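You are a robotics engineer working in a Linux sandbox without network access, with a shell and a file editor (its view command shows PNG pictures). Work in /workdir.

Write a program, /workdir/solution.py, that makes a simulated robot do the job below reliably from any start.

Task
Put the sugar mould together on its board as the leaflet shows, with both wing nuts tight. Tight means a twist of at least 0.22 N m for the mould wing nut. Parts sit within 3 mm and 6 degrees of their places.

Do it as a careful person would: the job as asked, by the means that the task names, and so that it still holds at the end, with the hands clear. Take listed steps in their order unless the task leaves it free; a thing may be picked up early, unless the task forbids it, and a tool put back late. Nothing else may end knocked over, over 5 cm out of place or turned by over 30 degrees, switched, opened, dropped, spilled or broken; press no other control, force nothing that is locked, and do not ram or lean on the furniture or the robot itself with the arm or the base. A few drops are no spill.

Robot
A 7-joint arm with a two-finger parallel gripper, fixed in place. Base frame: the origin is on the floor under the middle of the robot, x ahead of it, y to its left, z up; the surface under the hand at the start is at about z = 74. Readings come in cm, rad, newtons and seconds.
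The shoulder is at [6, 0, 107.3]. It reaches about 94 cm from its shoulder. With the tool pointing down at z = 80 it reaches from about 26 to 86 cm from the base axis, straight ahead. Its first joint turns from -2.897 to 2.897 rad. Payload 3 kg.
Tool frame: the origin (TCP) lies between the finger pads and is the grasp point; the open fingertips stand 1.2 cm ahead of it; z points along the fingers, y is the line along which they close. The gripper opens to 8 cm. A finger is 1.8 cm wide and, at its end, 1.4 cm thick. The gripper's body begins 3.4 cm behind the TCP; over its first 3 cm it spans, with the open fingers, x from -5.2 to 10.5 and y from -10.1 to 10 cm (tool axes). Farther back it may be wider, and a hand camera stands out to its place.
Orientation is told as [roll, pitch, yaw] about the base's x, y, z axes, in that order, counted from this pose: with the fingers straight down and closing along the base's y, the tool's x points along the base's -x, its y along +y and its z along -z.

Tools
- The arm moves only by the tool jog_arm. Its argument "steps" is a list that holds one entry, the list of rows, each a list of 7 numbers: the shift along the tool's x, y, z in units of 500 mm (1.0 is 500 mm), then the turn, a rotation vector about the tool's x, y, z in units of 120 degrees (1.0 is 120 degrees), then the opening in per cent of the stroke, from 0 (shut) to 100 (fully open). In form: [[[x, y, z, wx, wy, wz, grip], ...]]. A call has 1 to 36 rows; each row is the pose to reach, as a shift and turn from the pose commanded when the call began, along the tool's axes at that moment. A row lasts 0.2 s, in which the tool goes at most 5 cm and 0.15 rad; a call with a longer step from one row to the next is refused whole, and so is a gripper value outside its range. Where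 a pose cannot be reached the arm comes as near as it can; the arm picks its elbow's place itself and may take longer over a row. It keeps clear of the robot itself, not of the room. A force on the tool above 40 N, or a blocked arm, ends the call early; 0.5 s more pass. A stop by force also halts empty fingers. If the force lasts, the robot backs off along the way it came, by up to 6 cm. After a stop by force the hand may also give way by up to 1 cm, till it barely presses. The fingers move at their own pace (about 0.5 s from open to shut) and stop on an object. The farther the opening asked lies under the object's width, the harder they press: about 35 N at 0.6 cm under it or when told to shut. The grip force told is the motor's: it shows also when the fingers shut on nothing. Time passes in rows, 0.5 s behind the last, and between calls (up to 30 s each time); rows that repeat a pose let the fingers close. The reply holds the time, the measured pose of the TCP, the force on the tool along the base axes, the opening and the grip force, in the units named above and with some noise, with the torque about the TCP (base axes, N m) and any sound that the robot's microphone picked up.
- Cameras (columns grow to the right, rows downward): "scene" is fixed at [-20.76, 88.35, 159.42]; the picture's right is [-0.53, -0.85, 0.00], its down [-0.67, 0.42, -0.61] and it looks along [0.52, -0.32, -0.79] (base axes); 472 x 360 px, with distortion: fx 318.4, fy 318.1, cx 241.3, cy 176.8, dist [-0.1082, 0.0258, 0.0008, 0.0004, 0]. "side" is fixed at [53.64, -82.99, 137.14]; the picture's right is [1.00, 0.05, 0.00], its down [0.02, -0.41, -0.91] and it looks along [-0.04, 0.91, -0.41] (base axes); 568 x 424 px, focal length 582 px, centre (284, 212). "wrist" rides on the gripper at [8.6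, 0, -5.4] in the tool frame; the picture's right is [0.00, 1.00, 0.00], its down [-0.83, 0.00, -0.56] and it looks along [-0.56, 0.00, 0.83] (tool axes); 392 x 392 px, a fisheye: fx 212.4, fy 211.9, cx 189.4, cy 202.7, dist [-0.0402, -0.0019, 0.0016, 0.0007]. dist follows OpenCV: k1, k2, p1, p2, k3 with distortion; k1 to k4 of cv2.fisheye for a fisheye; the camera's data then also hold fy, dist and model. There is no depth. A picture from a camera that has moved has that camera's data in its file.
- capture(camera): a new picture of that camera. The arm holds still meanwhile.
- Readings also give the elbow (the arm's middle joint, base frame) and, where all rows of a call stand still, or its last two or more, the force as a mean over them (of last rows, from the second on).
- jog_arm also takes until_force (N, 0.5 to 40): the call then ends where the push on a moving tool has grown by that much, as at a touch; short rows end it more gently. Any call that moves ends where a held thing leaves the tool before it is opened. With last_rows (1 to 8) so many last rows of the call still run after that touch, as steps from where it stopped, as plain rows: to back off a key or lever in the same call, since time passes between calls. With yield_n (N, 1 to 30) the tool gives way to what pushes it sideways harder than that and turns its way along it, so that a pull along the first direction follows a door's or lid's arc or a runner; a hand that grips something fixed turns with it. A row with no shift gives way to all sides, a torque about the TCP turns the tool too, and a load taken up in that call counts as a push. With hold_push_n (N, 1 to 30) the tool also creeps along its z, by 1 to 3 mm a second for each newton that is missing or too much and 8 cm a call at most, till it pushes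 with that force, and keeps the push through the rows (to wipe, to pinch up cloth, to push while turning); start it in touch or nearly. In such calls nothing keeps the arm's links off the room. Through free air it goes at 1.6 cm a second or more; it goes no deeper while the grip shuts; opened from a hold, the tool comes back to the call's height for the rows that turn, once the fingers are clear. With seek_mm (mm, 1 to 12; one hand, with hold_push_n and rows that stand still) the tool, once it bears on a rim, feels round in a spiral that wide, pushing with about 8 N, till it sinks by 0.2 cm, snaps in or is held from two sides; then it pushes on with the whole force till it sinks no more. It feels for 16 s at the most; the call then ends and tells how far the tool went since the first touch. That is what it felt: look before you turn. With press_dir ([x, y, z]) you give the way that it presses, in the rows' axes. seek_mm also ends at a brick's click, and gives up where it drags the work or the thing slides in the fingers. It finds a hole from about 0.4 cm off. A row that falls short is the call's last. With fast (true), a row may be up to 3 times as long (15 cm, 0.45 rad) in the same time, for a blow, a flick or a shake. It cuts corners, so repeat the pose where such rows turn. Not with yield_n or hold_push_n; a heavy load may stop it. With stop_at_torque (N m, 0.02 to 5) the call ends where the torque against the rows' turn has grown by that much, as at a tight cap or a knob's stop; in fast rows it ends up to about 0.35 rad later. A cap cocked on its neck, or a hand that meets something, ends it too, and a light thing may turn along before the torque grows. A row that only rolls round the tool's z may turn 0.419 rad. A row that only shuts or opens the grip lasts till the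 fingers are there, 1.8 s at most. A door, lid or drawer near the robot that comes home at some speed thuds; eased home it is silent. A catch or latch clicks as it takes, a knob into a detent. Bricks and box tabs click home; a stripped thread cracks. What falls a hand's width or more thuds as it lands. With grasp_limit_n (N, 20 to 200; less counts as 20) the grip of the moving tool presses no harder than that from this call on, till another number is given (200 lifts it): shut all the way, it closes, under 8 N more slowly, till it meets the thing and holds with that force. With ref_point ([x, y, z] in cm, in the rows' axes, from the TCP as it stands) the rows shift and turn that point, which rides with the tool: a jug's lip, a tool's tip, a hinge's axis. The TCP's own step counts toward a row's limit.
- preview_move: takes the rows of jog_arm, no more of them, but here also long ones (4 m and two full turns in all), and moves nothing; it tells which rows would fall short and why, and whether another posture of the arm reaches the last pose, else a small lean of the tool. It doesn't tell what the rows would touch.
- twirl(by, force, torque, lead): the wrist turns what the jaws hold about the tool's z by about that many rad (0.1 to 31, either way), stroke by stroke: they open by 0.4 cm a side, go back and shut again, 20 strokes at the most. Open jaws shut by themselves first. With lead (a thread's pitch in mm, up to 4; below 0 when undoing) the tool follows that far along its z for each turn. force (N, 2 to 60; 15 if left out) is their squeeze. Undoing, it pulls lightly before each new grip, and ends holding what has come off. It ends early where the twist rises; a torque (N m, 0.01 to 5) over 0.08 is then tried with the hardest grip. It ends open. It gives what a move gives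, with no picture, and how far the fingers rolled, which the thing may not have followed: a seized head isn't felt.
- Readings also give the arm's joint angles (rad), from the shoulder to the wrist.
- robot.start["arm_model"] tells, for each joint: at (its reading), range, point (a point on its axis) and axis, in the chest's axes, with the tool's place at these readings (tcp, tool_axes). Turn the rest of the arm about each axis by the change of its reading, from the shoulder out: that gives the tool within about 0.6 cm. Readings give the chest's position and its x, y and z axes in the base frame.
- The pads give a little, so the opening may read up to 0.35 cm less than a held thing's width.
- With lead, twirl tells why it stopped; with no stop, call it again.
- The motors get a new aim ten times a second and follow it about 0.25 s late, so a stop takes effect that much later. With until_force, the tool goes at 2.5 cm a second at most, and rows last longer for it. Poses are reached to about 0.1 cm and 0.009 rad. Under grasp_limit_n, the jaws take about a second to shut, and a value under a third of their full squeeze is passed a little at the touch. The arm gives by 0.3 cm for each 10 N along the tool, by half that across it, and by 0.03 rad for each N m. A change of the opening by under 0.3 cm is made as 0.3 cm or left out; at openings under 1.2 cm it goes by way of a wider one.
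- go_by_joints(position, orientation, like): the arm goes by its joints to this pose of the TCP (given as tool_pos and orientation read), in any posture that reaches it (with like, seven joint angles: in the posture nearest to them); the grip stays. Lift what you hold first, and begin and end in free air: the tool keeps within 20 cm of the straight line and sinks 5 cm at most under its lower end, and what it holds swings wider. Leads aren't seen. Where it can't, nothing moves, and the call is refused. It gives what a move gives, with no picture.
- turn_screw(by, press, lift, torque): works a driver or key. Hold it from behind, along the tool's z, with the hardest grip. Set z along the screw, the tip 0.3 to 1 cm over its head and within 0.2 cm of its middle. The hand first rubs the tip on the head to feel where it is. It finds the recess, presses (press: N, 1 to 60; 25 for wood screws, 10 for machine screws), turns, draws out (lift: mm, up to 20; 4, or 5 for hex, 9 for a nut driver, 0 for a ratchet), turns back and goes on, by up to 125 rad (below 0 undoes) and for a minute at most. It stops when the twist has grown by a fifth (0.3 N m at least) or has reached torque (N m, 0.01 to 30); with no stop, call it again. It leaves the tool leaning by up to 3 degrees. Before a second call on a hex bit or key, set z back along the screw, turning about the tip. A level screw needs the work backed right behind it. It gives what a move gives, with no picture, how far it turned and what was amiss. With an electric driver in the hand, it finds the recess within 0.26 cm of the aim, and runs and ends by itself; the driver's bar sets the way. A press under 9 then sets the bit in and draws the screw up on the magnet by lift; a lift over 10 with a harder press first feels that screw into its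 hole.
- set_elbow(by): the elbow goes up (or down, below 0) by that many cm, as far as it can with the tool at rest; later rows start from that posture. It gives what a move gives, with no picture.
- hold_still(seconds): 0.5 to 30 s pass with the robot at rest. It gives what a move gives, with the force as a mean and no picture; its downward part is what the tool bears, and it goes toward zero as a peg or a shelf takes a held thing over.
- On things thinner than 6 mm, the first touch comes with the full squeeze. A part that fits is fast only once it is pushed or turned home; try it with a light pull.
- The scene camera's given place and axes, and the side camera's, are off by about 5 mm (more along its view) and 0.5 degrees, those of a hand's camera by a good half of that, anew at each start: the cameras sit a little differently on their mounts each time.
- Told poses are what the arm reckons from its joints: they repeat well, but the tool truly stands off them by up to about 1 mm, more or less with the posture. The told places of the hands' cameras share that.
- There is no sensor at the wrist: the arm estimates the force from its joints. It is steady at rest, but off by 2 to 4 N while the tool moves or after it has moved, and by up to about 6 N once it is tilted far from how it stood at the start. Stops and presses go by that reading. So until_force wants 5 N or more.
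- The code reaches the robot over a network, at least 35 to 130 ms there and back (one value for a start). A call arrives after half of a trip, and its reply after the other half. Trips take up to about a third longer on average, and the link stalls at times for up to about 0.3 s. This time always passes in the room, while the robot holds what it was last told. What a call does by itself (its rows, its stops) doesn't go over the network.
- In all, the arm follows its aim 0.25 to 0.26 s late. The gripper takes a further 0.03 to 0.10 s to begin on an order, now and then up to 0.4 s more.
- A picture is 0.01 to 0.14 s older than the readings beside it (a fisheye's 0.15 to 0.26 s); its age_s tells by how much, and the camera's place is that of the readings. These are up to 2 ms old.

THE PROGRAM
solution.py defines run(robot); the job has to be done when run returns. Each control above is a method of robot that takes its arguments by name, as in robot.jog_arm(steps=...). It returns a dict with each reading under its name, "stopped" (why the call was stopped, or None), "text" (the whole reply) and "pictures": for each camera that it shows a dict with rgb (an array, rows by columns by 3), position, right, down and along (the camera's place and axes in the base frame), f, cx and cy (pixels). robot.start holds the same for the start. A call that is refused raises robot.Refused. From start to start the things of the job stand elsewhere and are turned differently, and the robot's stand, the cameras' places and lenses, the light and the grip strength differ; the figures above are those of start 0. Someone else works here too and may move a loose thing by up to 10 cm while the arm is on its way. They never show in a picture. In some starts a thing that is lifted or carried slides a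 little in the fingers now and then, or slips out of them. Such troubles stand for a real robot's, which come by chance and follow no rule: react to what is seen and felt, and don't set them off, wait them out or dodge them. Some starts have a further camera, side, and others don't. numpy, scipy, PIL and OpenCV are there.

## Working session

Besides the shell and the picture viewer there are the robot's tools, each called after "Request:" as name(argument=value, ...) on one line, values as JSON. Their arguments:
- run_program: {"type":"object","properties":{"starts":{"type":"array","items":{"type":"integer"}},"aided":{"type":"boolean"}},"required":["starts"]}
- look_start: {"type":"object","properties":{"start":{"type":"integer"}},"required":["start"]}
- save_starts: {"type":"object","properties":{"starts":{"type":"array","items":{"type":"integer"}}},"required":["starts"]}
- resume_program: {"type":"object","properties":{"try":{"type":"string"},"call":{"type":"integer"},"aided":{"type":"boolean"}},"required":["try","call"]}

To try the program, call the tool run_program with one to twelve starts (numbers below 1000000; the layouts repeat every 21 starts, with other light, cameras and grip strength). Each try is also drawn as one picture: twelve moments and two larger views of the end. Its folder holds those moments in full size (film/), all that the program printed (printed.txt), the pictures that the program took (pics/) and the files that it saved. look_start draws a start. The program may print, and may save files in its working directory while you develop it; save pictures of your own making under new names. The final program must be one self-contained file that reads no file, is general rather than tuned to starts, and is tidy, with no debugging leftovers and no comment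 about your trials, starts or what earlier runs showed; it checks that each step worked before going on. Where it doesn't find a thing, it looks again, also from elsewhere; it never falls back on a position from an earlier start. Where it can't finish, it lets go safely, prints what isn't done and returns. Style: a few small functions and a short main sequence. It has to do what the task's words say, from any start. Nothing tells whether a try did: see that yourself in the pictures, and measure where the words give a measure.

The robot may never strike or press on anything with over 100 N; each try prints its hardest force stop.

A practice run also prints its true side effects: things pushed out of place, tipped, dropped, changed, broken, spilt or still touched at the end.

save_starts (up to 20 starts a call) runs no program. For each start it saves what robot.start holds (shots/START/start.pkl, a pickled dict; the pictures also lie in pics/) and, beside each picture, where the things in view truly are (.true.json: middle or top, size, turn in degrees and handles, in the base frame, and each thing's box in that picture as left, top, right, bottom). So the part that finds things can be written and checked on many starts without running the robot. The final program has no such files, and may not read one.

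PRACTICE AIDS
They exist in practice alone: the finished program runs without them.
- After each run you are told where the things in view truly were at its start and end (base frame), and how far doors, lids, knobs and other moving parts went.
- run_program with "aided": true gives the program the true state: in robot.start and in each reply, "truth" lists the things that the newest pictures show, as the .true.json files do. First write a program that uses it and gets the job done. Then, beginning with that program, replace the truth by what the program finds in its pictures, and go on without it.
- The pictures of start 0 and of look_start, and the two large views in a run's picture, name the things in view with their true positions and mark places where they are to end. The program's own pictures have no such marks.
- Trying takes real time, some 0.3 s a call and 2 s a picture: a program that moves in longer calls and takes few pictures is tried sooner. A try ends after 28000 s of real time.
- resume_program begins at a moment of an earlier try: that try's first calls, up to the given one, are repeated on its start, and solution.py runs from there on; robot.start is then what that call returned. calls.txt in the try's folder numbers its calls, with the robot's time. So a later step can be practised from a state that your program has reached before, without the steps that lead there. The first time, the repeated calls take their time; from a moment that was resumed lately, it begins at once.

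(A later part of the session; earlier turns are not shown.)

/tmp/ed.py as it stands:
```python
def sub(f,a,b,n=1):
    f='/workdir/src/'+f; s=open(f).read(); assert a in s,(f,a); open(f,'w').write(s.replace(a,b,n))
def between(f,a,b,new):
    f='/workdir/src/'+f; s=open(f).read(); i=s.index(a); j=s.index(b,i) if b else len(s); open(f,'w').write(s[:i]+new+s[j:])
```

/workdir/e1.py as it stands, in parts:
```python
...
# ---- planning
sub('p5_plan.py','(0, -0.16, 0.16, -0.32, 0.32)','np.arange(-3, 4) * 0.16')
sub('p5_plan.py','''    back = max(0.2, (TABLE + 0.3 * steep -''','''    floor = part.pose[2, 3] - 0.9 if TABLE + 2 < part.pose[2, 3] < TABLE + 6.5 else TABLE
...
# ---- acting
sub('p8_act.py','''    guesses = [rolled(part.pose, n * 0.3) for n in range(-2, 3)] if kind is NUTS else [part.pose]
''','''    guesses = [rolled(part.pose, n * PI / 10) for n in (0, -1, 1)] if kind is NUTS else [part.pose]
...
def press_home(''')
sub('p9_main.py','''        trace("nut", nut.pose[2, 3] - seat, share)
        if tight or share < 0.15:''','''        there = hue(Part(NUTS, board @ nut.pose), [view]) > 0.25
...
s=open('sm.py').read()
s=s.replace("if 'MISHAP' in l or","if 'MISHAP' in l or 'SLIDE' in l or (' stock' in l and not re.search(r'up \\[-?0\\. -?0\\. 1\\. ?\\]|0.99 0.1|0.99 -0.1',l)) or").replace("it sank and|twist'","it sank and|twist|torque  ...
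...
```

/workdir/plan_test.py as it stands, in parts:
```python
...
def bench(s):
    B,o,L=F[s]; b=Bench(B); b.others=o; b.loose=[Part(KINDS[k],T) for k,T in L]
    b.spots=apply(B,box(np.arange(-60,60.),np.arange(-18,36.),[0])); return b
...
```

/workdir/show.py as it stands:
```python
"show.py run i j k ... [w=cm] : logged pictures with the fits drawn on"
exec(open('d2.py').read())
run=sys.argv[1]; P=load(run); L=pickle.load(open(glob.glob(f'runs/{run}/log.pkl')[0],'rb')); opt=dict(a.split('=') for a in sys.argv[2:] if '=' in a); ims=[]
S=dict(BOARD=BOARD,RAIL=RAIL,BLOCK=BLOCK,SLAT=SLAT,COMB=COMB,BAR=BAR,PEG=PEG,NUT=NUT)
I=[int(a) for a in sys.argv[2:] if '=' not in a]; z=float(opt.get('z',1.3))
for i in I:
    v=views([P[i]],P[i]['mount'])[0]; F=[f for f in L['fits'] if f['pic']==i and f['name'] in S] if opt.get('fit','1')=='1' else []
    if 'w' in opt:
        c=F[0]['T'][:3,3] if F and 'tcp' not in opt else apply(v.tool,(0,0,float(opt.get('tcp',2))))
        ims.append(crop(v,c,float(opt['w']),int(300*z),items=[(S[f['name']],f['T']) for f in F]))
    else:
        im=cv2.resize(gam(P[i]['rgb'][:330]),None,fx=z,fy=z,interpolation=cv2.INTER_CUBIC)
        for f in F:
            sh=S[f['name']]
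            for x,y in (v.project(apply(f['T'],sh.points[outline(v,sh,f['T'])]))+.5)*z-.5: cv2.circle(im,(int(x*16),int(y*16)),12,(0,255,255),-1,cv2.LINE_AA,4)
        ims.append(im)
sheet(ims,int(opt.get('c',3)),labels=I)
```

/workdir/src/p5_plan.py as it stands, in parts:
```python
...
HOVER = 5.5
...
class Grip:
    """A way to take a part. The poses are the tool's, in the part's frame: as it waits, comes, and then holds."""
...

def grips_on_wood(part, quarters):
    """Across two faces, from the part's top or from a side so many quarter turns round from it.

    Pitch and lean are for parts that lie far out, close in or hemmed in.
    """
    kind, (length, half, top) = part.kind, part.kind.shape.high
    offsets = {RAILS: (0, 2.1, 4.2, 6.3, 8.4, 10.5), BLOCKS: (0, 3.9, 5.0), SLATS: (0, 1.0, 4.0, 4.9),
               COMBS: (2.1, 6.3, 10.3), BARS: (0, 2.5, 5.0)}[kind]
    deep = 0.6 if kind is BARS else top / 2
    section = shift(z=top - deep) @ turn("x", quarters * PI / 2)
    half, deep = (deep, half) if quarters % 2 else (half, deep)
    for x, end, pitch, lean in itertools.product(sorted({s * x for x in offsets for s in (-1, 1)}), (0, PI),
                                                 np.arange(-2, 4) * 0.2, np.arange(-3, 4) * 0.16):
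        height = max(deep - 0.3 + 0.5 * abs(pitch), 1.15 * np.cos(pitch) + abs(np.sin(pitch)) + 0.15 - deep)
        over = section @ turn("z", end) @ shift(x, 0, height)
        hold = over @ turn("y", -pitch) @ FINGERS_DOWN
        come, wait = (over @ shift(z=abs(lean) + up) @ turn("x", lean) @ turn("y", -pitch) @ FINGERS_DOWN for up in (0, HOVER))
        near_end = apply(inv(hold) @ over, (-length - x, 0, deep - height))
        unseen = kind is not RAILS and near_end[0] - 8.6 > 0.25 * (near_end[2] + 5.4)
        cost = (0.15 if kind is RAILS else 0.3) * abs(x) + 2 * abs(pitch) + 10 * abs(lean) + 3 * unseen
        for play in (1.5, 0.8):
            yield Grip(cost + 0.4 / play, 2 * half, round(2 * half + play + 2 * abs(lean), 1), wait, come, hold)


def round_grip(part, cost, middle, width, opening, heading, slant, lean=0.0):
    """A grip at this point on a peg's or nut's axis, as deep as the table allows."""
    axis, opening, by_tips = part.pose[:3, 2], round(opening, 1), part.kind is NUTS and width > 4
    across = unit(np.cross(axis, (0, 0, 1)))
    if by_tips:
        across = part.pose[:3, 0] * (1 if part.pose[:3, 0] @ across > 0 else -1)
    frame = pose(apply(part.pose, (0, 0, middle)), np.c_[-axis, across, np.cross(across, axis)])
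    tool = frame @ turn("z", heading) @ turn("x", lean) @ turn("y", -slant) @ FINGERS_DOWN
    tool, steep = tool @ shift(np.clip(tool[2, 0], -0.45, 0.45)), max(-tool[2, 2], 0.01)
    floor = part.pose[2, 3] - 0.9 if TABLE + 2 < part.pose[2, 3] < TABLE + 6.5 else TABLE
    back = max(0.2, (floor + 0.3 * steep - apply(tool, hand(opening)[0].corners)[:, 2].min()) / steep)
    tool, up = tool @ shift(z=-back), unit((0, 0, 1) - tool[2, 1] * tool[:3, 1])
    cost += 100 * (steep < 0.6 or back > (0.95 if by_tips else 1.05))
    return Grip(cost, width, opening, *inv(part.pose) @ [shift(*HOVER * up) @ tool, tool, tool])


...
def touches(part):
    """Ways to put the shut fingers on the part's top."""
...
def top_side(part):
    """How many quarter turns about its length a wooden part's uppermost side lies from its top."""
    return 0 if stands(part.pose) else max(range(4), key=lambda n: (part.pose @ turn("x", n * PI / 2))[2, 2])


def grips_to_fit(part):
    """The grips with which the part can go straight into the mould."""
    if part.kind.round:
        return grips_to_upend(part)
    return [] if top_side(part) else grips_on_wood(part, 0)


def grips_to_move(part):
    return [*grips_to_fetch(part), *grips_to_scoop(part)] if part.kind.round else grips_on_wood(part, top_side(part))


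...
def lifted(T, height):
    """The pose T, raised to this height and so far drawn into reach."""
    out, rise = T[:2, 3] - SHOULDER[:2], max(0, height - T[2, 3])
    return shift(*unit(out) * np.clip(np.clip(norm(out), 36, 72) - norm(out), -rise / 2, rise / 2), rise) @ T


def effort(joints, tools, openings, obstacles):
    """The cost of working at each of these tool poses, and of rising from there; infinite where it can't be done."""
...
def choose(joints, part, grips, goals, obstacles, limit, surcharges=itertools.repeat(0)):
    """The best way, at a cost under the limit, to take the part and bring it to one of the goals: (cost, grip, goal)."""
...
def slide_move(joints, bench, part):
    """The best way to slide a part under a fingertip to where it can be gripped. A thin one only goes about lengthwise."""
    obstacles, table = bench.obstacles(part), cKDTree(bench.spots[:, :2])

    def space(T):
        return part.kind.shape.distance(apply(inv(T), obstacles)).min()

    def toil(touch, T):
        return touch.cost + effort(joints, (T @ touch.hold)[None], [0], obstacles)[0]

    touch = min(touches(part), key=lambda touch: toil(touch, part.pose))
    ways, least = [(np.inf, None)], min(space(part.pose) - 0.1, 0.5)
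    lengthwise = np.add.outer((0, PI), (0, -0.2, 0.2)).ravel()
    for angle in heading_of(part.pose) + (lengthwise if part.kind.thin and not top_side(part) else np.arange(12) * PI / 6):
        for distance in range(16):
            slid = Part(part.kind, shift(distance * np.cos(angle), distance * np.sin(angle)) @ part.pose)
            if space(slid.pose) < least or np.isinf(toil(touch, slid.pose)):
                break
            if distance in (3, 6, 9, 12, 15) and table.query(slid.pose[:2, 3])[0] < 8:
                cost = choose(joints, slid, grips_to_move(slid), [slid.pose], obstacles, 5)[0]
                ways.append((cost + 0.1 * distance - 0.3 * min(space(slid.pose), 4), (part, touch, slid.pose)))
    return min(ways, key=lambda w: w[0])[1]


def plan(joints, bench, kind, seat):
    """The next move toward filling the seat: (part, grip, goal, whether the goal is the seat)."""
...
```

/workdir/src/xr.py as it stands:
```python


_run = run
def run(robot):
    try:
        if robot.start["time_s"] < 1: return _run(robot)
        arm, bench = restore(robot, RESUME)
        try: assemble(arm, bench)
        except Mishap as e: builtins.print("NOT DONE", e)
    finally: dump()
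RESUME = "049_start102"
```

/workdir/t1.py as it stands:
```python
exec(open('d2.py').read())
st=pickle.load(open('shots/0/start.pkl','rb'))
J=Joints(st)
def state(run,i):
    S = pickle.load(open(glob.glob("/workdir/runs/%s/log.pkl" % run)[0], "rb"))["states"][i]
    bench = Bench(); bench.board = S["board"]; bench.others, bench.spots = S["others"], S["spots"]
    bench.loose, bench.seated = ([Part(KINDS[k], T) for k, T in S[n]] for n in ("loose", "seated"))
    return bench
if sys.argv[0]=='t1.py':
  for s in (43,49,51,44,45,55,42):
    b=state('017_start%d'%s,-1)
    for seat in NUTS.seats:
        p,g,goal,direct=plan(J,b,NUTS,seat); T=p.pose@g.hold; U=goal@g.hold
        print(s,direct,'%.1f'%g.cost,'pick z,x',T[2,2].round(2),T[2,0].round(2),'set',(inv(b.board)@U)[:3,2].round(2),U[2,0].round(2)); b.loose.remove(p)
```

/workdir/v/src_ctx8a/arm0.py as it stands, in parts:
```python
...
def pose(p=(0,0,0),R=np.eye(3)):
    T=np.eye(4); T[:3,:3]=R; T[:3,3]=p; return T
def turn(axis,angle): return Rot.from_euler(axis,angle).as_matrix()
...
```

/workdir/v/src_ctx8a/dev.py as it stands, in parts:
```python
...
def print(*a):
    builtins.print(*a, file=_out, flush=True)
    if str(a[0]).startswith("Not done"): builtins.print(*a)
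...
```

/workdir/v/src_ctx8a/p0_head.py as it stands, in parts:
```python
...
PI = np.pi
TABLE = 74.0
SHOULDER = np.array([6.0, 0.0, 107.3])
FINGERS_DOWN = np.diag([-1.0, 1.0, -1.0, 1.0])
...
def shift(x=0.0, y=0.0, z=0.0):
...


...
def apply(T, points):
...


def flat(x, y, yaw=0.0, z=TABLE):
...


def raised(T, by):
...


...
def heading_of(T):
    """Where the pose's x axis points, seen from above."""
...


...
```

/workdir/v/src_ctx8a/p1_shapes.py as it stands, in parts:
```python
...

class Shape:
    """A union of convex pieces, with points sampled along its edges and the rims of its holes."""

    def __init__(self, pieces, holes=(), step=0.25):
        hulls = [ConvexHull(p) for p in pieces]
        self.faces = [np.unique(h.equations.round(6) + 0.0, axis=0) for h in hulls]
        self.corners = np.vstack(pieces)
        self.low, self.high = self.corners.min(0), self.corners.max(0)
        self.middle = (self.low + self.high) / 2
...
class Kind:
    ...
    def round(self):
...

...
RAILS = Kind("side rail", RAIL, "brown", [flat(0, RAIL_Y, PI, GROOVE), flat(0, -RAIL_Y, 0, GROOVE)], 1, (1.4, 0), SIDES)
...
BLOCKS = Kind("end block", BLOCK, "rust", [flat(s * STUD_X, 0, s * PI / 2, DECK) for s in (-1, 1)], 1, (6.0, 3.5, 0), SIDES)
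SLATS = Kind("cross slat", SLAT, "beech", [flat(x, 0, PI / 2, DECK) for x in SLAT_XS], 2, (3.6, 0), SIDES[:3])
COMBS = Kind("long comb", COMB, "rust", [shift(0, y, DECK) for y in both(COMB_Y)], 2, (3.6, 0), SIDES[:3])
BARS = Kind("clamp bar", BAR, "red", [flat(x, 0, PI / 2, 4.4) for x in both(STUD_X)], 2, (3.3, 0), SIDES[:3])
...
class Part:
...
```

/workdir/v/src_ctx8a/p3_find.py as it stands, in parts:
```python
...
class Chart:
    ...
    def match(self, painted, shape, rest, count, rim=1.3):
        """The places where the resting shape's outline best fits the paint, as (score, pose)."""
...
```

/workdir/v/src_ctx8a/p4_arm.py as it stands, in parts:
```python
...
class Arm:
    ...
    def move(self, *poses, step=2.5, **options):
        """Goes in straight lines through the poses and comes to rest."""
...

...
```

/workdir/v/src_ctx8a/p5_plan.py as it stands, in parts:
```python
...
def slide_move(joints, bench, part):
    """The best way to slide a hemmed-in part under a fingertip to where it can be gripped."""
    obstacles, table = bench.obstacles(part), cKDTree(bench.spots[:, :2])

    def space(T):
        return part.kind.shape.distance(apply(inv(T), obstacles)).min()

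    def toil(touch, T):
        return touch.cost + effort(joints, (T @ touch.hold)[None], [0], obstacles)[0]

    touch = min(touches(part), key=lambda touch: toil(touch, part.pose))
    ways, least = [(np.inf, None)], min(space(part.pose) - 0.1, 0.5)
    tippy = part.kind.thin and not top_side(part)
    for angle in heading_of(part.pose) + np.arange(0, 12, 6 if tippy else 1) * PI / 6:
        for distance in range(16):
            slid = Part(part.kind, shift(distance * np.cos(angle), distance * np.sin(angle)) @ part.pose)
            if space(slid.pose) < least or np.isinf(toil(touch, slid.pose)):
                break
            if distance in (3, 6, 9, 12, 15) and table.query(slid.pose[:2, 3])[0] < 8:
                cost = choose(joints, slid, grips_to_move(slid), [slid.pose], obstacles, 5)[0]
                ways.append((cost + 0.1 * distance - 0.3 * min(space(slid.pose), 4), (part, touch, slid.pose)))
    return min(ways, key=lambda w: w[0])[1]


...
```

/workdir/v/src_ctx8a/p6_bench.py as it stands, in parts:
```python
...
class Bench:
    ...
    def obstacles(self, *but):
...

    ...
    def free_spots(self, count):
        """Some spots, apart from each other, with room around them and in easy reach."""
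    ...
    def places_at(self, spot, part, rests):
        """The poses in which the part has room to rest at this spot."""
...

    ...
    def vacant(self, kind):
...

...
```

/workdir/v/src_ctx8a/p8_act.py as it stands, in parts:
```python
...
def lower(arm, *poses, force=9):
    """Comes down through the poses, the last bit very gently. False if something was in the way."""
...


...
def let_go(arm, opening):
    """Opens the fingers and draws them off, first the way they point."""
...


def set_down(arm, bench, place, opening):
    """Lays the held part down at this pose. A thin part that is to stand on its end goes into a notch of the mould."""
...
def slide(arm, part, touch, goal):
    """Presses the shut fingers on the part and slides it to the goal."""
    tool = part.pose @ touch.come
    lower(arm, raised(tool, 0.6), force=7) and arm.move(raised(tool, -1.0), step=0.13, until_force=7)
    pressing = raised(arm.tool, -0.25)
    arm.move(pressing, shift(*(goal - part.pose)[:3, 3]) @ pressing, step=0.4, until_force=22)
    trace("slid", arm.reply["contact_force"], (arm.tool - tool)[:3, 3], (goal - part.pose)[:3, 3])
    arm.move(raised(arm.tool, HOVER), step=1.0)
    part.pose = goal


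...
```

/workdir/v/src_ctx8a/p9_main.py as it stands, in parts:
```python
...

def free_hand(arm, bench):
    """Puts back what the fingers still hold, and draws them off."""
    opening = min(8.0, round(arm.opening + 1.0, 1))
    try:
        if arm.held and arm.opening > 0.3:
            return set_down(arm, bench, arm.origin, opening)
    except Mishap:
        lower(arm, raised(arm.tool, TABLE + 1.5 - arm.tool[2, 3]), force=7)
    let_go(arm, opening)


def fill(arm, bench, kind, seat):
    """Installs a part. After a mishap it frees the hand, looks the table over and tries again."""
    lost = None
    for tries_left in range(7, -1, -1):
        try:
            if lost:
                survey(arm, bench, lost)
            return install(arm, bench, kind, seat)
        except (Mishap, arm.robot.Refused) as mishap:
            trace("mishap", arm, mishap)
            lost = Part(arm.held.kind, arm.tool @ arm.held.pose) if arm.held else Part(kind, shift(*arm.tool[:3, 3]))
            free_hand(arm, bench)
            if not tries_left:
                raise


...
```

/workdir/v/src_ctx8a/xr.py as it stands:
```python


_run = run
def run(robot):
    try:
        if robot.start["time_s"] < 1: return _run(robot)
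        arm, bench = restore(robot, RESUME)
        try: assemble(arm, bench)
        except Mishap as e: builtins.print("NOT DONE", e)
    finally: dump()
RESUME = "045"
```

```bash
cd /workdir && cat > t24.py <<'E'
exec(open('t1.py').read())
def trace(*a): pass
b=state('049_start102',13); part=[p for p in b.loose if p.kind is SLATS][0]
part.pose=flat(81.2,47.5,np.radians(115)); obstacles=b.obstacles(part); table=cKDTree(b.spots[:,:2])
def toil(touch, T): return touch.cost + effort(J, (T @ touch.hold)[None], [0], obstacles)[0]
TT=list(touches(part)); print([('%.1f'%toil(t,part.pose),(part.pose@t.hold)[:3,2]) for t in TT if np.isfinite(toil(t,part.pose))])
touch=min(TT,key=lambda t:toil(t,part.pose))
for a in (PI-.2,PI,PI+.2):
    angle=heading_of(part.pose)+a
    for d in (1,2,3,6,10,15):
        slid = Part(part.kind, shift(d * np.cos(angle), d * np.sin(angle)) @ part.pose); t0=time.time()
        print('%.2f'%a,d,'r %.1f'%norm(slid.pose[:2,3]-SHOULDER[:2]),'toil %.1f'%toil(touch,slid.pose),'tab %.1f'%table.query(slid.pose[:2, 3])[0],'%.1f'%choose(J, slid, grips_to_move(slid), [slid.pose], obstacles, 16)[0] if d>3 else '','%.1fs'%(time.time()-t0))
E
python t24.py
```

```text
[('4.2', array([ 0.584,  0.272, -0.765])), ('7.6', array([ 0.37 ,  0.528, -0.765]))]
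2.94 1 r 88.6 toil 4.0 tab 2.0  0.0s
2.94 2 r 88.3 toil 4.0 tab 1.5  0.0s
2.94 3 r 88.0 toil 3.9 tab 1.0  0.0s
2.94 6 r 87.2 toil 3.9 tab 0.4 16.0 2.9s
2.94 10 r 86.3 toil 3.8 tab 0.4 16.0 3.1s
2.94 15 r 85.3 toil 3.8 tab 0.5 16.0 3.6s
3.14 1 r 88.8 toil 4.1 tab 2.2  0.0s
3.14 2 r 88.7 toil 4.0 tab 1.8  0.0s
3.14 3 r 88.6 toil 4.0 tab 1.5  0.0s
3.14 6 r 88.4 toil 4.0 tab 0.6 16.0 2.2s
3.14 10 r 88.2 toil 4.0 tab 0.2 16.0 2.2s
3.14 15 r 88.3 toil 4.0 tab 0.4 16.0 2.2s
3.34 1 r 89.0 toil 4.2 tab 2.4  0.0s
3.34 2 r 89.1 toil 4.3 tab 2.2  0.0s
3.34 3 r 89.2 toil 4.4 tab 2.1  0.0s
3.34 6 r 89.6 toil inf tab 1.6 16.0 2.1s
3.34 10 r 90.2 toil inf tab 1.1 16.0 2.1s
3.34 15 r 91.3 toil inf tab 0.5 16.0 2.2s
```

```bash
cd /workdir && python - <<'E'
exec(open('ed.py').read())
sub('p5_plan.py','''            if distance in (3, 6, 9, 12, 15) and table.query(slid.pose[:2, 3])[0] < 8:
                cost = choose(joints, slid, grips_to_move(slid), [slid.pose], obstacles, 5)[0]
''','''            if distance in (3, 6, 10, 15) and table.query(slid.pose[:2, 3])[0] < 8:
                cost = choose(joints, slid, grips_to_move(slid), [lifted(slid.pose, TABLE + 20)], obstacles, 10)[0]
''')
sub('p8_act.py','''    lower(arm, raised(tool, 0.6), force=7) and arm.move(raised(tool, -1.0), step=0.13, until_force=7)
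''','''    if lower(arm, raised(tool, 0.6), force=7):
        arm.move(raised(tool, -1.0), step=0.13, until_force=7)
''')
E
sh mk.sh src/dev.py src/xr.py; cat > t24.py <<'E'
exec(open('t1.py').read())
def trace(*a): pass
for i in (13,):
    b=state('049_start102',i); p=[p for p in b.loose if p.kind is SLATS][0]
    p.pose=flat(81.2,47.5,np.radians(115)); t0=time.time()
    p,g,goal,direct=plan(J,b,SLATS,b.vacant(SLATS)[0]); print(g.cost,g.width,(goal-p.pose)[:3,3],norm(goal[:2,3]-SHOULDER[:2]),(p.pose@g.hold)[:3,2],time.time()-t0)
E
python t24.py
```

```text
2.8 0 [  3.512 -14.583   0.   ] 85.31773994504874 [ 0.584  0.272 -0.765] 73.51424050331116
```

Request:
resume_program(try="049_start102", call=459)

```text
start 102: the program ran to its end; ended at 1784 s after 611 calls; force stops 0; side effects: none; picture: runs/050_start102/film.png
truly, at the start (base frame, cm): side rail middle [20.2, 63.0, 75.6], turned 35.0 degrees; end block middle [58.5, 36.8, 75.4], turned -45.0 degrees; long comb middle [0.5, 82.0, 75.4], turned 50.0 degrees; red clamp bar middle [14.7, 40.6, 75.0], turned 43.0 degrees; side rail middle [14.1, 68.6, 75.6], turned 46.0 degrees; end block middle [59.3, 30.9, 75.4], turned -40.0 degrees; long comb middle [7.1, 68.4, 75.8], turned 45.0 degrees; red clamp bar middle [31.5, 26.0, 75.0], turned 50.0 degrees; cross slat middle [46.5, 18.9, 75.8], turned -45.0 degrees; cross slat middle [67.9, 5.5, 75.4], turned -32.0 degrees; cross slat middle [52.1, 13.2, 75.8], turned -45.0 degrees; cross slat middle [81.2, 47.5, 75.4], turned -155.0 degrees; cross slat middle [60.0, -3.8, 75.4], turned 65.0 degrees; yellow locking peg middle [72.8, 40.2, 74.7], turned 101.0 degrees; yellow locking peg middle [64.6, 28.6, 74.7], turned 128.0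 degrees; yellow locking peg middle [58.5, 22.7, 74.7], turned 121.0 degrees
truly, at the end (base frame, cm): side rail middle [29.3, 39.3, 77.6], turned -45.0 degrees; end block middle [44.4, 35.4, 77.8], turned 135.0 degrees; long comb middle [0.5, 82.0, 75.4], turned 50.0 degrees; red clamp bar middle [14.7, 40.6, 75.0], turned 43.0 degrees; side rail middle [40.6, 50.4, 77.6], turned 135.0 degrees; end block middle [25.4, 54.3, 77.8], turned -45.0 degrees; long comb middle [7.1, 68.4, 75.8], turned 45.0 degrees; red clamp bar middle [31.5, 26.0, 75.0], turned 50.0 degrees; cross slat middle [37.9, 41.8, 77.8], turned -45.0 degrees; cross slat middle [29.0, 50.7, 77.8], turned -45.0 degrees; cross slat middle [34.9, 44.8, 77.8], turned -45.0 degrees; cross slat middle [83.4, 40.7, 74.4], turned -87.0 degrees; cross slat middle [31.9, 47.8, 77.8], turned 135.0 degrees; yellow locking peg middle [25.0, 43.7, 77.9], turned 87.0 degrees; yellow locking peg middle [45.0, 46.0, 77.9], turned -30.0 degrees; yellow locking peg middle [33.8, 34.8, 77.9], turned 10.0 degrees
NOT DONE no way was found to take the cross slat
```

```bash
cd /workdir && grep -v "approach SLAT 0.[0-4]" runs/050_start102/log.txt | head -40 | cut -c1-200
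```

```text
cross slat cost 9.5 t 716.7 direct w 0.79 3.2 [-4.9  0.   2.5] [ 0.  0. -1.] call 0
MISHAP the cross slat is no longer where it was 749.9 [82.51 42.55 82.84] 3.24 call 4
    stock cross slat [30.82 34.5   1.42] up [0.   0.01 1.  ]
cross slat cost 2.8 t 808.8 SLIDE w 0 0 [ 0.03 -0.1   4.22] [-0.    0.64 -0.77] call 60
    #15 approach SLAT 0.68 [-0.11  0.11 -0.08] [ 0  1 -1]
    !! t=852.1 stopped in row 10: the force on the tool changed by as much as was ask [] [0.2, -1.4, 3.1] 0.0
    slid [-1.0, 0.2, 3.0] [  3.49 -14.73  -0.03] [  3.35 -14.75   0.08]
    stock cross slat [32.86 33.52  1.45] up [-0.   -0.01  1.  ]
cross slat cost 2.8 t 919.8 SLIDE w 0 0 [0.02 0.06 4.22] [ 0.   -0.64 -0.77] call 121
    #29 approach SLAT 0.68 [ 0.18 -0.15 -0.12] [-1 -3  1]
    !! t=964.4 stopped in row 9: the force on the tool changed by as much as was aske [] [0.5, -1.9, 5.2] 0.0
    slid [0.0, -0.5, 3.5] [  3.35 -14.73   0.01] [  3.31 -14.84   0.12]
    stock cross slat [34.49 32.71  1.45] up [-0.   -0.01  1.  ]
cross slat cost 2.8 t 1036.7 SLIDE w 0 0 [0.02 0.06 4.22] [ 0.   -0.64 -0.77] call 182
    #43 approach SLAT 0.80 [ 0.11 -0.1  -0.1 ] [ 0 -3 -2]
    !! t=1080.0 stopped in row 9: the force on the tool changed by as much as was aske [] [-0.5, 0.6, 4.4] 0.0
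    slid [0.3, -0.2, 4.1] [  3.46 -14.78  -0.06] [  3.34 -14.75   0.1 ]
    stock cross slat [37.72 31.14  1.44] up [0.   0.01 1.  ]
cross slat cost 5.1 t 1143.6 direct w 0.79 3.2 [0.  0.  2.5] [ 0.  0. -1.] call 243
    #57 approach SLAT 0.86 [-0.07  0.07 -0.09] [-2  0 -5]
    reached [-0.03 -0.04 -0.  ] [0.1, -0.8, 2.5]
    #58 take SLAT 0.37 [ 0.01  0.02 -0.  ] [-1  0 -1]
    #59 check_hold SLAT 0.37 [ 0.18 -0.   -0.11] [ -4 -64  -2]
    #59 check_hold SLAT 0.48 [ 0.12  0.04 -0.14] [ -5 -43  -7]
    #59 check_hold SLAT 0.51 [-0.34 -0.15 -0.07] [ 17 -31   3]
    #59 check_hold SLAT 0.41 [-0.12 -0.01 -0.1 ] [3 0 2]
    #59 check_hold SLAT 0.49 [-0.   -0.05 -0.09] [-10 -62   0]
    #59 check_hold SLAT 0.28 [ 0.01 -0.   -0.  ] [1 0 0]
    #59 locate_mould MOULD 0.81 [-0.02 -0.12 -0.02] [0 1 5]
    #60 check_hold SLAT 0.40 [-0.02 -0.   -0.11] [ 1 13 -1]
    #60 check_hold SLAT 0.47 [-0.1   0.07 -0.09] [-6 42  1]
    #60 check_hold SLAT 0.49 [-0.49 -0.16 -0.  ] [13 14 12]
    #60 check_hold SLAT 0.46 [-0.13 -0.04  0.06] [ 8  5 -2]
    #60 check_hold SLAT 0.65 [-0.1  -0.1   0.05] [ -2  27 -15]
    #60 check_hold SLAT 0.35 [ 0.  0. -0.] [0 0 0]
    #60 locate_mould MOULD 0.79 [-0.01 -0.12 -0.01] [-1  2  7]
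    #61 check_hold SLAT 0.55 [-0.08 -0.01 -0.05] [-4 -6  2]
    #61 check_hold SLAT 0.64 [0.12 0.03 0.07] [-1 -3 -9]
    #61 check_hold SLAT 0.52 [ 0.01 -0.    0.  ] [-1  0  1]
    #61 locate_mould MOULD 0.77 [-0.   -0.11 -0.02] [0 2 6]
```

```bash
cd /workdir && grep -v "approach SLAT 0.[0-4]" runs/050_start102/log.txt | tail -n +41 | grep -v -E "check_hold|locate" | head -30 | cut -c1-200; python show.py 050_start102 15 57 58 59 61 62 fit=0 c=3 z=1.2
```

```text
    !! t=1208.5 stopped in row 5: the force on the tool changed by as much as was aske [] [0.3, 0.5, 0.3] 0.68
    down 2.44 [ 0.02 -0.01  2.44  4.6  -1.55  0.74]
    !! t=1218.0 stopped in row 2: it sank and bears again, or is held from two sides;  ['the tool went since the first touch: [-0.38, 0.11, -0.11]'] [0.1, 1.2, 1.3] 0.68
    felt 2.38 [ -0.17   0.31   2.38  -5.76  -2.32 -30.8 ]
    !! t=1235.0 None ['the tool went since the first touch: [0.08, -0.39, -0.07]'] [2.0, 2.6, 6.9] 0.68
    felt 2.29 [ -0.35  -0.04   2.29  -8.99  -9.53 -19.52]
    !! t=1251.9 None ['the tool went since the first touch: [0.03, -0.46, 0.02]'] [0.5, 3.0, 7.8] 0.68
    felt 2.32 [ -0.82  -0.38   2.32  -8.03  39.94 -72.43]
MISHAP the cross slat would not go in 1253.4 [40.51 38.01 82.18] 0.68 call 274
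    !! t=1259.6 None ['out of reach, approached as far as the arm can: row 5 (row 5: the arm is stretched; short by 0.4 cm and 0.0 rad)'] [-1.1, -0.2, 2.4] 0.68
    !! t=1261.0 None ['out of reach, approached as far as the arm can: row 4 (row 4: the arm is stretched; short by 0.5 cm and 0.0 rad)'] [-0.2, -2.4, 3.8] 0.68
    stock cross slat [37.22 31.21  0.32] up [ 0.  1. -0.]
MISHAP no way was found to take the cross slat 1318.4 [ 5.26 70.37 97.49] 8.0 call 333
    stock cross slat [37.22 31.19  0.35] up [ 0.  1. -0.]
MISHAP no way was found to take the cross slat 1402.8 [-2.75 71.48 97.53] 8.0 call 388
    stock cross slat [37.22 31.2   0.31] up [ 0.  1. -0.]
MISHAP no way was found to take the cross slat 1489.8 [ 0.74 72.16 97.54] 8.0 call 443
    stock cross slat [37.22 31.19  0.33] up [ 0.  1. -0.]
MISHAP no way was found to take the cross slat 1574.9 [ 5.34 70.43 97.49] 8.0 call 498
    stock cross slat [37.2  31.18  0.34] up [ 0.  1. -0.]
MISHAP no way was found to take the cross slat 1665.0 [-2.8  71.51 97.56] 8.0 call 553
    stock cross slat [37.2  31.21  0.34] up [ 0.  1. -0.]
MISHAP no way was found to take the cross slat 1750.4 [ 0.83 72.1  97.53] 8.0 call 608
```

View /workdir/v/a.jpg

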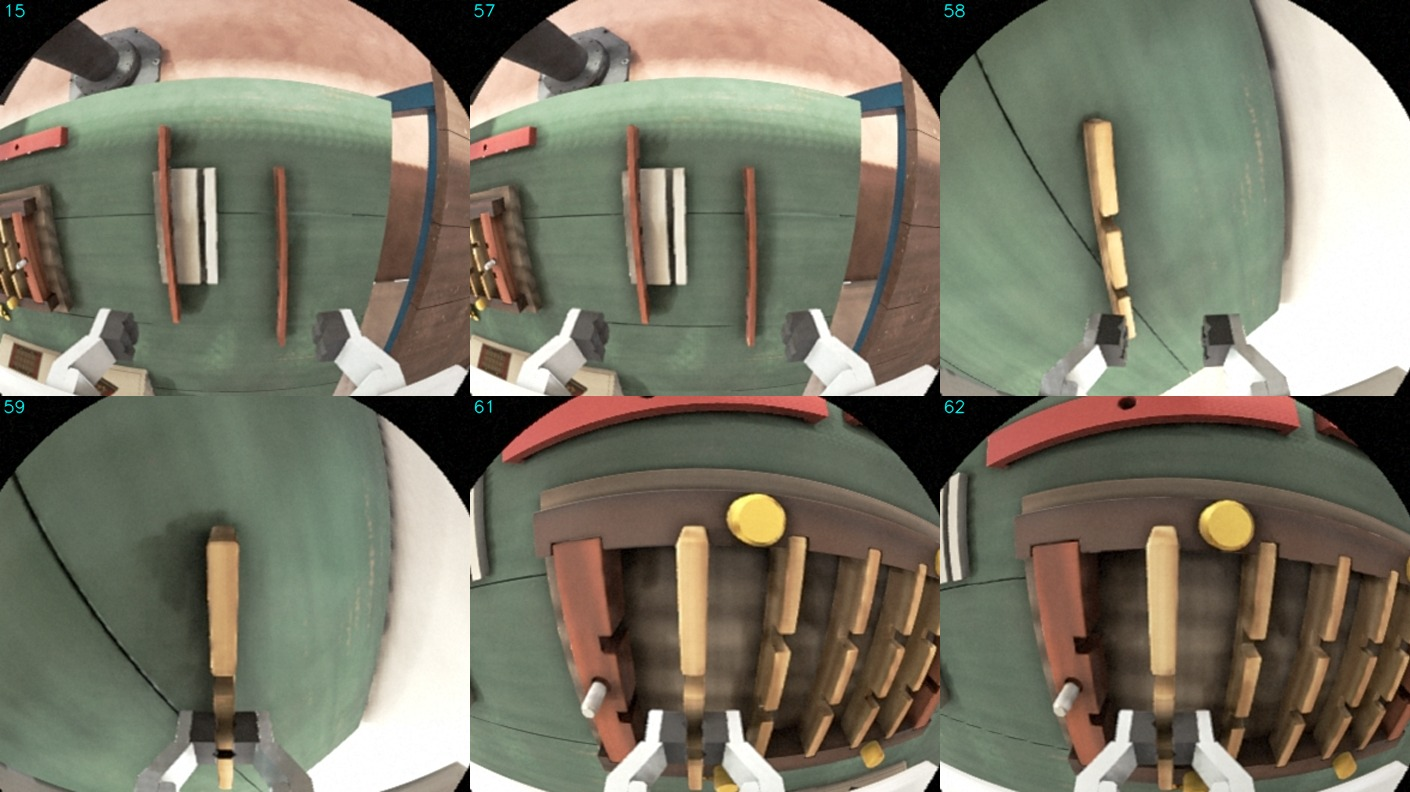

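```bash
cd /workdir && python - <<'E'
import glob,re
for f in sorted(glob.glob('runs/0[2-5]*/log.txt')):
    L=open(f).read().split('\n')
    for i,l in enumerate(L):
        m=re.match(r'(side rail|end block|cross slat|long comb|clamp bar) cost ([\d.]+) t [\d.]+ (\w+) w ([\d.]+) ([\d.]+) (.*)',l)
        if not m or m[3]=='SLIDE': continue
        extra=float(m[5])-float(m[4])
        lean=min([0,.16,.32,.48],key=lambda a:min(abs(extra-p-2*a) for p in (1.5,.8)))
        if lean==0: continue
        j=i+1
        while j<len(L) and not re.match(r'\w+ \w+ cost',L[j]): j+=1
        seg=L[i:j]
        print(f[5:16],m[1][-5:],m[2],m[3],'lean',lean,[s.split()[3] for s in seg if ' take ' in s],[s.split()[1] for s in seg if s.startswith(('    down','    felt'))],[s[7:45] for s in seg if s.startswith('MISHAP')][:1])
E
```

```text
033_start64 block 3.9 direct lean 0.32 ['0.39'] ['0.06', '0.13'] []
033_start64 p bar 1.9 direct lean 0.16 ['0.50'] ['0.09'] []
033_start64 p bar 2.3 direct lean 0.16 ['0.46'] ['0.11'] []
033_start66 p bar 1.9 direct lean 0.16 ['0.52'] ['0.14'] []
033_start66 p bar 2.3 direct lean 0.16 ['0.59'] ['0.07'] []
033_start67 p bar 2.3 direct lean 0.16 ['0.43'] ['0.10'] []
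033_start67 p bar 2.3 direct lean 0.16 ['0.27'] ['0.13'] []
033_start68 p bar 1.9 direct lean 0.16 ['0.52'] [] ['the arm was stopped on its way 984.8 [']
033_start70  comb 3.3 direct lean 0.16 ['0.87'] ['0.21'] []
033_start70 p bar 2.3 direct lean 0.16 ['0.39'] ['0.09'] []
033_start70 p bar 2.3 direct lean 0.16 ['0.29'] ['2.09', '0.07'] []
033_start71 p bar 1.9 direct lean 0.16 ['0.52'] ['0.12'] []
033_start71 p bar 2.3 direct lean 0.16 ['0.43'] ['0.02'] []
033_start72 p bar 2.3 direct lean 0.16 ['0.42'] ['0.06'] []
033_start72 p bar 2.3 direct lean 0.16 ['0.50'] ['0.14'] []
034_start10 p bar 1.9 direct lean 0.16 ['0.47'] ['0.15'] []
034_start10 p bar 1.9 direct lean 0.16 ['0.54'] ['0.04'] []
034_start12 block 3.0 direct lean 0.16 ['0.79'] ['0.06', '0.03'] []
034_start12 p bar 2.1 direct lean 0.16 ['0.47'] ['-0.04'] []
034_start12 p bar 2.3 direct lean 0.16 ['0.48'] ['-0.04'] []
034_start6/  rail 5.1 direct lean 0.48 ['0.61'] ['0.32', '-0.06'] []
034_start6/ p bar 1.9 direct lean 0.16 ['0.51'] ['0.13'] []
034_start6/ p bar 2.3 direct lean 0.16 ['0.43'] ['0.04'] []
034_start63 block 2.3 direct lean 0.16 ['0.82'] ['0.08', '0.04'] []
034_start63 p bar 1.9 direct lean 0.16 ['0.54'] ['0.12'] []
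034_start65 p bar 1.9 direct lean 0.16 ['0.47'] ['0.12'] []
034_start67 p bar 2.3 direct lean 0.16 ['0.46'] ['0.04'] []
034_start67 p bar 2.3 direct lean 0.16 ['0.42'] ['0.15'] []
034_start68 p bar 1.9 direct lean 0.16 ['0.46'] ['-0.03'] []
034_start72 p bar 2.3 direct lean 0.16 ['0.48'] ['0.04'] []
034_start72 p bar 2.3 direct lean 0.16 ['0.53'] ['0.07'] []
034_start74  slat 1.9 direct lean 0.16 ['0.77'] ['0.13'] []
034_start74 p bar 1.9 direct lean 0.16 ['0.50'] ['-0.04'] []
034_start74 p bar 2.3 direct lean 0.16 ['0.52'] ['0.01'] []
045_start84 block 2.3 direct lean 0.16 ['0.78'] ['-0.04', '0.01'] []
045_start84 p bar 1.9 direct lean 0.16 ['0.53'] ['-0.05'] []
045_start85 block 3.9 direct lean 0.32 ['0.37'] ['1.40', '-3.51', '0.03'] []
045_start85 p bar 1.9 direct lean 0.16 ['0.50'] ['0.08'] []
045_start85 p bar 2.3 direct lean 0.16 ['0.47'] ['0.19'] []
045_start86 p bar 1.9 direct lean 0.16 ['0.45'] ['0.05'] []
045_start88 p bar 2.3 direct lean 0.16 ['0.61'] ['0.11'] []
045_start89 p bar 2.3 direct lean 0.16 ['0.39'] ['0.05'] []
045_start90  rail 5.1 direct lean 0.48 ['0.41'] ['0.64', '0.02'] []
045_start90 p bar 1.9 direct lean 0.16 ['0.52'] ['0.18'] []
045_start91  comb 3.3 direct lean 0.16 ['0.91'] ['0.26', '0.23'] []
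045_start91 p bar 2.3 direct lean 0.16 ['0.50'] ['0.17'] []
045_start91 p bar 2.3 direct lean 0.16 ['0.54'] ['0.23'] []
045_start92 p bar 1.9 direct lean 0.16 ['0.57'] ['0.09'] []
045_start92 p bar 2.3 direct lean 0.16 ['0.60'] ['0.13'] []
045_start93 p bar 2.3 direct lean 0.16 ['0.38'] ['0.18'] []
049_start10  rail 6.7 direct lean 0.48 ['0.35'] ['0.31', '0.13'] []
049_start10 p bar 2.3 direct lean 0.16 ['0.32'] ['0.14'] []
049_start10  slat 2.7 direct lean 0.16 ['0.82'] ['-0.04'] []
049_start10  comb 3.8 direct lean 0.16 ['0.86'] ['0.16'] []
049_start10 p bar 2.3 direct lean 0.16 ['0.51'] ['0.10'] []
049_start10  slat 9.5 direct lean 0.48 ['was', 'was', 'was'] [] ['no way was found to take the cross sla']
049_start10  slat 6.5 direct lean 0.48 ['was', 'was'] [] ['no way was found to take the cross sla']
049_start10 p bar 2.3 direct lean 0.16 ['0.55'] ['0.10'] []
049_start94 p bar 1.9 direct lean 0.16 ['0.46'] ['-0.03'] []
049_start95  slat 1.9 direct lean 0.16 ['0.83'] ['0.07'] []
049_start96 block 3.0 direct lean 0.16 ['0.74'] ['0.03', '-0.03'] []
049_start96 p bar 2.1 direct lean 0.16 ['0.53'] ['0.08'] []
049_start96 p bar 2.3 direct lean 0.16 ['0.31'] ['0.07'] []
049_start98 p bar 2.3 direct lean 0.16 ['0.55'] ['0.15'] []
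049_start99 p bar 2.3 direct lean 0.16 ['0.49'] ['-0.02'] []
049_start99 p bar 1.9 direct lean 0.16 ['0.60'] ['0.05'] []
050_start10  slat 9.5 direct lean 0.48 [] [] ['the cross slat is no longer where it w']
050_start10  slat 5.1 direct lean 0.48 ['0.37', 'was', 'was', 'was', 'was', 'was', 'was'] ['2.44', '2.38', '2.29', '2.32'] ['the cross slat would not go in 1253.4 ']
```

```bash
cd /workdir && python - <<'E'
exec(open('ed.py').read())
between('p5_plan.py','def grips_on_wood','def round_grip','''def grips_on_wood(part, quarters, leans=3):
    """Across two faces, from the part's top or from a side so many quarter turns round from it.

    Pitch and lean are for parts that lie far out, close in or hemmed in. A hand that leans far stays short of a thin
    part, which the farther finger then tips toward the other.
    """
    kind, (length, half, top) = part.kind, part.kind.shape.high
    offsets = {RAILS: (0, 2.1, 4.2, 6.3, 8.4, 10.5), BLOCKS: (0, 3.9, 5.0), SLATS: (0, 1.0, 4.0, 4.9),
               COMBS: (2.1, 6.3, 10.3), BARS: (0, 2.5, 5.0)}[kind]
    deep = 0.6 if kind is BARS else top / 2
    section = shift(z=top - deep) @ turn("x", quarters * PI / 2)
    half, deep = (deep, half) if quarters % 2 else (half, deep)
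    for x, end, pitch, lean in itertools.product(sorted({s * x for x in offsets for s in (-1, 1)}), (0, PI),
                                                 np.arange(-2, 4) * 0.2, np.arange(-leans, leans + 1) * 0.16):
        height = max(deep - 0.3 + 0.5 * abs(pitch), 1.15 * np.cos(pitch) + abs(np.sin(pitch)) + 0.15 - deep)
        over, short = section @ turn("z", end) @ shift(x, 0, height), 2.4 * lean * (half < 0.5 and abs(lean) > 0.2)
        hold, leaning = over @ turn("y", -pitch) @ FINGERS_DOWN, turn("yx", (-pitch, lean)) @ FINGERS_DOWN
        come, wait = (over @ shift(0, -short, abs(lean - 0.18 * short) + up) @ leaning for up in (0, HOVER))
        near_end = apply(inv(hold) @ over, (-length - x, 0, deep - height))
        unseen = kind is not RAILS and near_end[0] - 8.6 > 0.25 * (near_end[2] + 5.4)
        cost = (0.15 if kind is RAILS else 0.3) * abs(x) + 2 * abs(pitch) + 10 * abs(lean) + 3 * unseen
        for play in (1.5, 0.8):
            yield Grip(cost + 0.4 / play, 2 * half, round(2 * half + play + abs(2 * lean + short / 2), 1), wait, come, hold)


''')
sub('p5_plan.py','return [] if top_side(part) else grips_on_wood(part, 0)','return [] if top_side(part) else grips_on_wood(part, 0, 1 if part.kind.thin else 3)')
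sub('p5_plan.py','''    lengthwise = np.add.outer((0, PI), (0, -0.2, 0.2)).ravel()
    for angle in heading_of(part.pose) + (lengthwise if part.kind.thin and not top_side(part) else np.arange(12) * PI / 6):
''','''    tippy = part.kind.thin and not top_side(part)
    for angle in heading_of(part.pose) + np.arange(0, 12, 6 if tippy else 1) * PI / 6:
''')
sub('p5_plan.py','''    """The best way to slide a part under a fingertip to where it can be gripped. A thin one only goes about lengthwise."""
''','''    """The best way to slide a hemmed-in part under a fingertip to where it can be gripped."""
''')
sub('p8_act.py','shift(*(goal - part.pose)[:3, 3]) @ pressing','shift(*(goal - part.pose)[:2, 3]) @ pressing')
between('p9_main.py','def free_hand','def fill','''def free_hand(arm, bench):
    """Puts what the fingers still hold back, or else on a free spot, and draws them off."""
    opening, held = min(8.0, round(arm.opening + 1.0, 1)), arm.held
    try:
        if held and arm.opening > 0.3:
            spare = [T for spot in bench.free_spots(2) for T in bench.places_at(spot, held, [arm.origin])]
            places = np.array([arm.origin] + spare)
            costs = effort(arm.joints, places @ inv(held.pose), [opening] * len(places), bench.obstacles())
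            return set_down(arm, bench, places[np.argmin(costs - 2 * (np.arange(len(places)) == 0))], opening)
    except Mishap:
        lower(arm, raised(arm.tool, TABLE + 1.5 - arm.tool[2, 3]), force=7)
    let_go(arm, opening)


''')
E
sh mk.sh src/dev.py src/xr.py; cat > t24.py <<'E'
exec(open('t1.py').read())
def trace(*a): pass
for dr in (0,0.3,0.6,1.0):
    b=state('049_start102',13); p=[p for p in b.loose if p.kind is SLATS][0]
    p.pose=flat(81.2+dr*.85,47.5+dr*.53,np.radians(115)); t0=time.time()
    try:
        p,g,goal,direct=plan(J,b,SLATS,b.vacant(SLATS)[0]); print(g.cost,g.width,g.opening,direct,g.come[:3,3],goal[:3,3],(p.pose@g.come)[:3,2],time.time()-t0)
    except Mishap as e: print(e)
E
python t24.py
```

```text
6.536666666666666 0.79 3.8 False [-4.9    1.152  2.773] [11.002 57.72  74.03 ] [ 0.419  0.195 -0.887] 26.234399795532227
2.8 0 0 False [0.024 0.072 4.218] [85.681 38.596 74.   ] [ 0.584  0.272 -0.765] 57.31407403945923
no way was found to take the cross slat
no way was found to take the cross slat
```

```bash
cd /workdir && python - <<'E'
exec(open('ed.py').read())
sub('p5_plan.py','def grips_on_wood(part, quarters, leans=3):','def grips_on_wood(part, quarters, most_lean):')
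sub('p5_plan.py','''    for x, end, pitch, lean in itertools.product(sorted({s * x for x in offsets for s in (-1, 1)}), (0, PI),
                                                 np.arange(-2, 4) * 0.2, np.arange(-leans, leans + 1) * 0.16):
''','''    leans = [lean for lean in (0, 0.16, 0.32, 0.48, 0.53) if lean <= most_lean]
    for x, end, pitch, lean in itertools.product(mirrored(offsets), (0, PI), np.arange(-2, 4) * 0.2, mirrored(leans)):
''')
sub('p5_plan.py','2.4 * lean * (half < 0.5','2.7 * lean * (half < 0.5')
sub('p5_plan.py','abs(lean - 0.18 * short)','abs(lean - 0.13 * short)')
sub('p5_plan.py','grips_on_wood(part, 0, 1 if part.kind.thin else 3)','grips_on_wood(part, 0, 0.2 if part.kind.thin else 0.5)')
sub('p5_plan.py','else grips_on_wood(part, top_side(part))','else grips_on_wood(part, top_side(part), 0.6)')
sub('p1_shapes.py','''class Shape:''','''def mirrored(values):
    return sorted({sign * value for value in values for sign in (-1, 1)})


class Shape:''')
E
sh mk.sh src/dev.py src/xr.py; python t24.py
```

```text
5.800000000000001 0.79 3.4 False [0.    1.431 2.844] [11.002 57.72  74.03 ] [ 0.458  0.214 -0.863] 29.122155904769897
6.1000000000000005 0.79 3.4 False [-1.     1.431  2.844] [11.002 57.72  74.03 ] [ 0.458  0.214 -0.863] 28.093416452407837
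7.000000000000001 0.79 3.4 False [-4.     1.431  2.844] [11.002 57.72  74.03 ] [ 0.458  0.214 -0.863] 27.468029022216797
no way was found to take the cross slat
```

```bash
cd /workdir && python - <<'E'
exec(open('ed.py').read())
sub('p5_plan.py','2.7 * lean * (half < 0.5','2.4 * lean * (half < 0.5')
sub('p5_plan.py','abs(lean - 0.13 * short)','abs(lean - 0.2 * short)')
E
sh mk.sh src/dev.py src/xr.py; sed -i 's/for dr in (0,0.3,0.6,1.0)/for dr in (0,0.3,0.5)/' t24.py; python t24.py
```

```text
5.800000000000001 0.79 3.3 False [0.    1.272 2.776] [11.002 57.72  74.03 ] [ 0.458  0.214 -0.863] 28.557522296905518
7.000000000000001 0.79 3.3 False [-4.     1.272  2.776] [11.002 57.72  74.03 ] [ 0.458  0.214 -0.863] 26.899938821792603
7.000000000000001 0.79 3.3 False [-4.     1.272  2.776] [11.002 57.72  74.03 ] [ 0.458  0.214 -0.863] 26.21769881248474
```

Request:
resume_program(try="049_start102", call=459)

```text
start 102: the program ran to its end; ended at 1924 s after 638 calls; force stops 0; side effects: none; picture: runs/051_start102/film.png
truly, at the start (base frame, cm): side rail middle [20.2, 63.0, 75.6], turned 35.0 degrees; end block middle [58.5, 36.8, 75.4], turned -45.0 degrees; long comb middle [0.5, 82.0, 75.4], turned 50.0 degrees; red clamp bar middle [14.7, 40.6, 75.0], turned 43.0 degrees; side rail middle [14.1, 68.6, 75.6], turned 46.0 degrees; end block middle [59.3, 30.9, 75.4], turned -40.0 degrees; long comb middle [7.1, 68.4, 75.8], turned 45.0 degrees; red clamp bar middle [31.5, 26.0, 75.0], turned 50.0 degrees; cross slat middle [46.5, 18.9, 75.8], turned -45.0 degrees; cross slat middle [67.9, 5.5, 75.4], turned -32.0 degrees; cross slat middle [52.1, 13.2, 75.8], turned -45.0 degrees; cross slat middle [81.2, 47.5, 75.4], turned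 -155.0 degrees; cross slat middle [60.0, -3.8, 75.4], turned 65.0 degrees; yellow locking peg middle [72.8, 40.2, 74.7], turned 101.0 degrees; yellow locking peg middle [64.6, 28.6, 74.7], turned 128.0 degrees; yellow locking peg middle [58.5, 22.7, 74.7], turned 121.0 degrees
truly, at the end (base frame, cm): side rail middle [29.4, 39.2, 77.6], turned -45.0 degrees; end block middle [44.5, 35.2, 77.8], turned 135.0 degrees; long comb middle [36.6, 46.4, 77.8], turned -45.0 degrees; red clamp bar middle [25.5, 54.3, 79.4], turned -45.0 degrees; side rail middle [40.5, 50.3, 77.6], turned 135.0 degrees; end block middle [25.4, 54.2, 77.8], turned -45.0 degrees; long comb middle [33.3, 43.0, 77.8], turned 135.0 degrees; red clamp bar middle [44.5, 35.4, 79.4], turned -45.0 degrees; cross slat middle [37.9, 41.8, 77.8], turned -45.0 degrees; cross slat middle [29.0, 50.6, 77.8], turned -45.0 degrees; cross slat middle [35.0, 44.7, 77.8], turned -45.0 degrees; cross slat middle [40.9, 38.8, 77.8], turned -45.0 degrees; cross slat middle [32.0, 47.7, 77.8], turned 135.0 degrees; yellow locking peg middle [25.0, 43.6, 77.9], turned 96.0 degrees; yellow locking peg middle [44.9, 45.9, 77.9], turned -35.0 degrees; yellow locking peg middle [33.8, 34.8, 77.9], turned 15.0 degrees
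```

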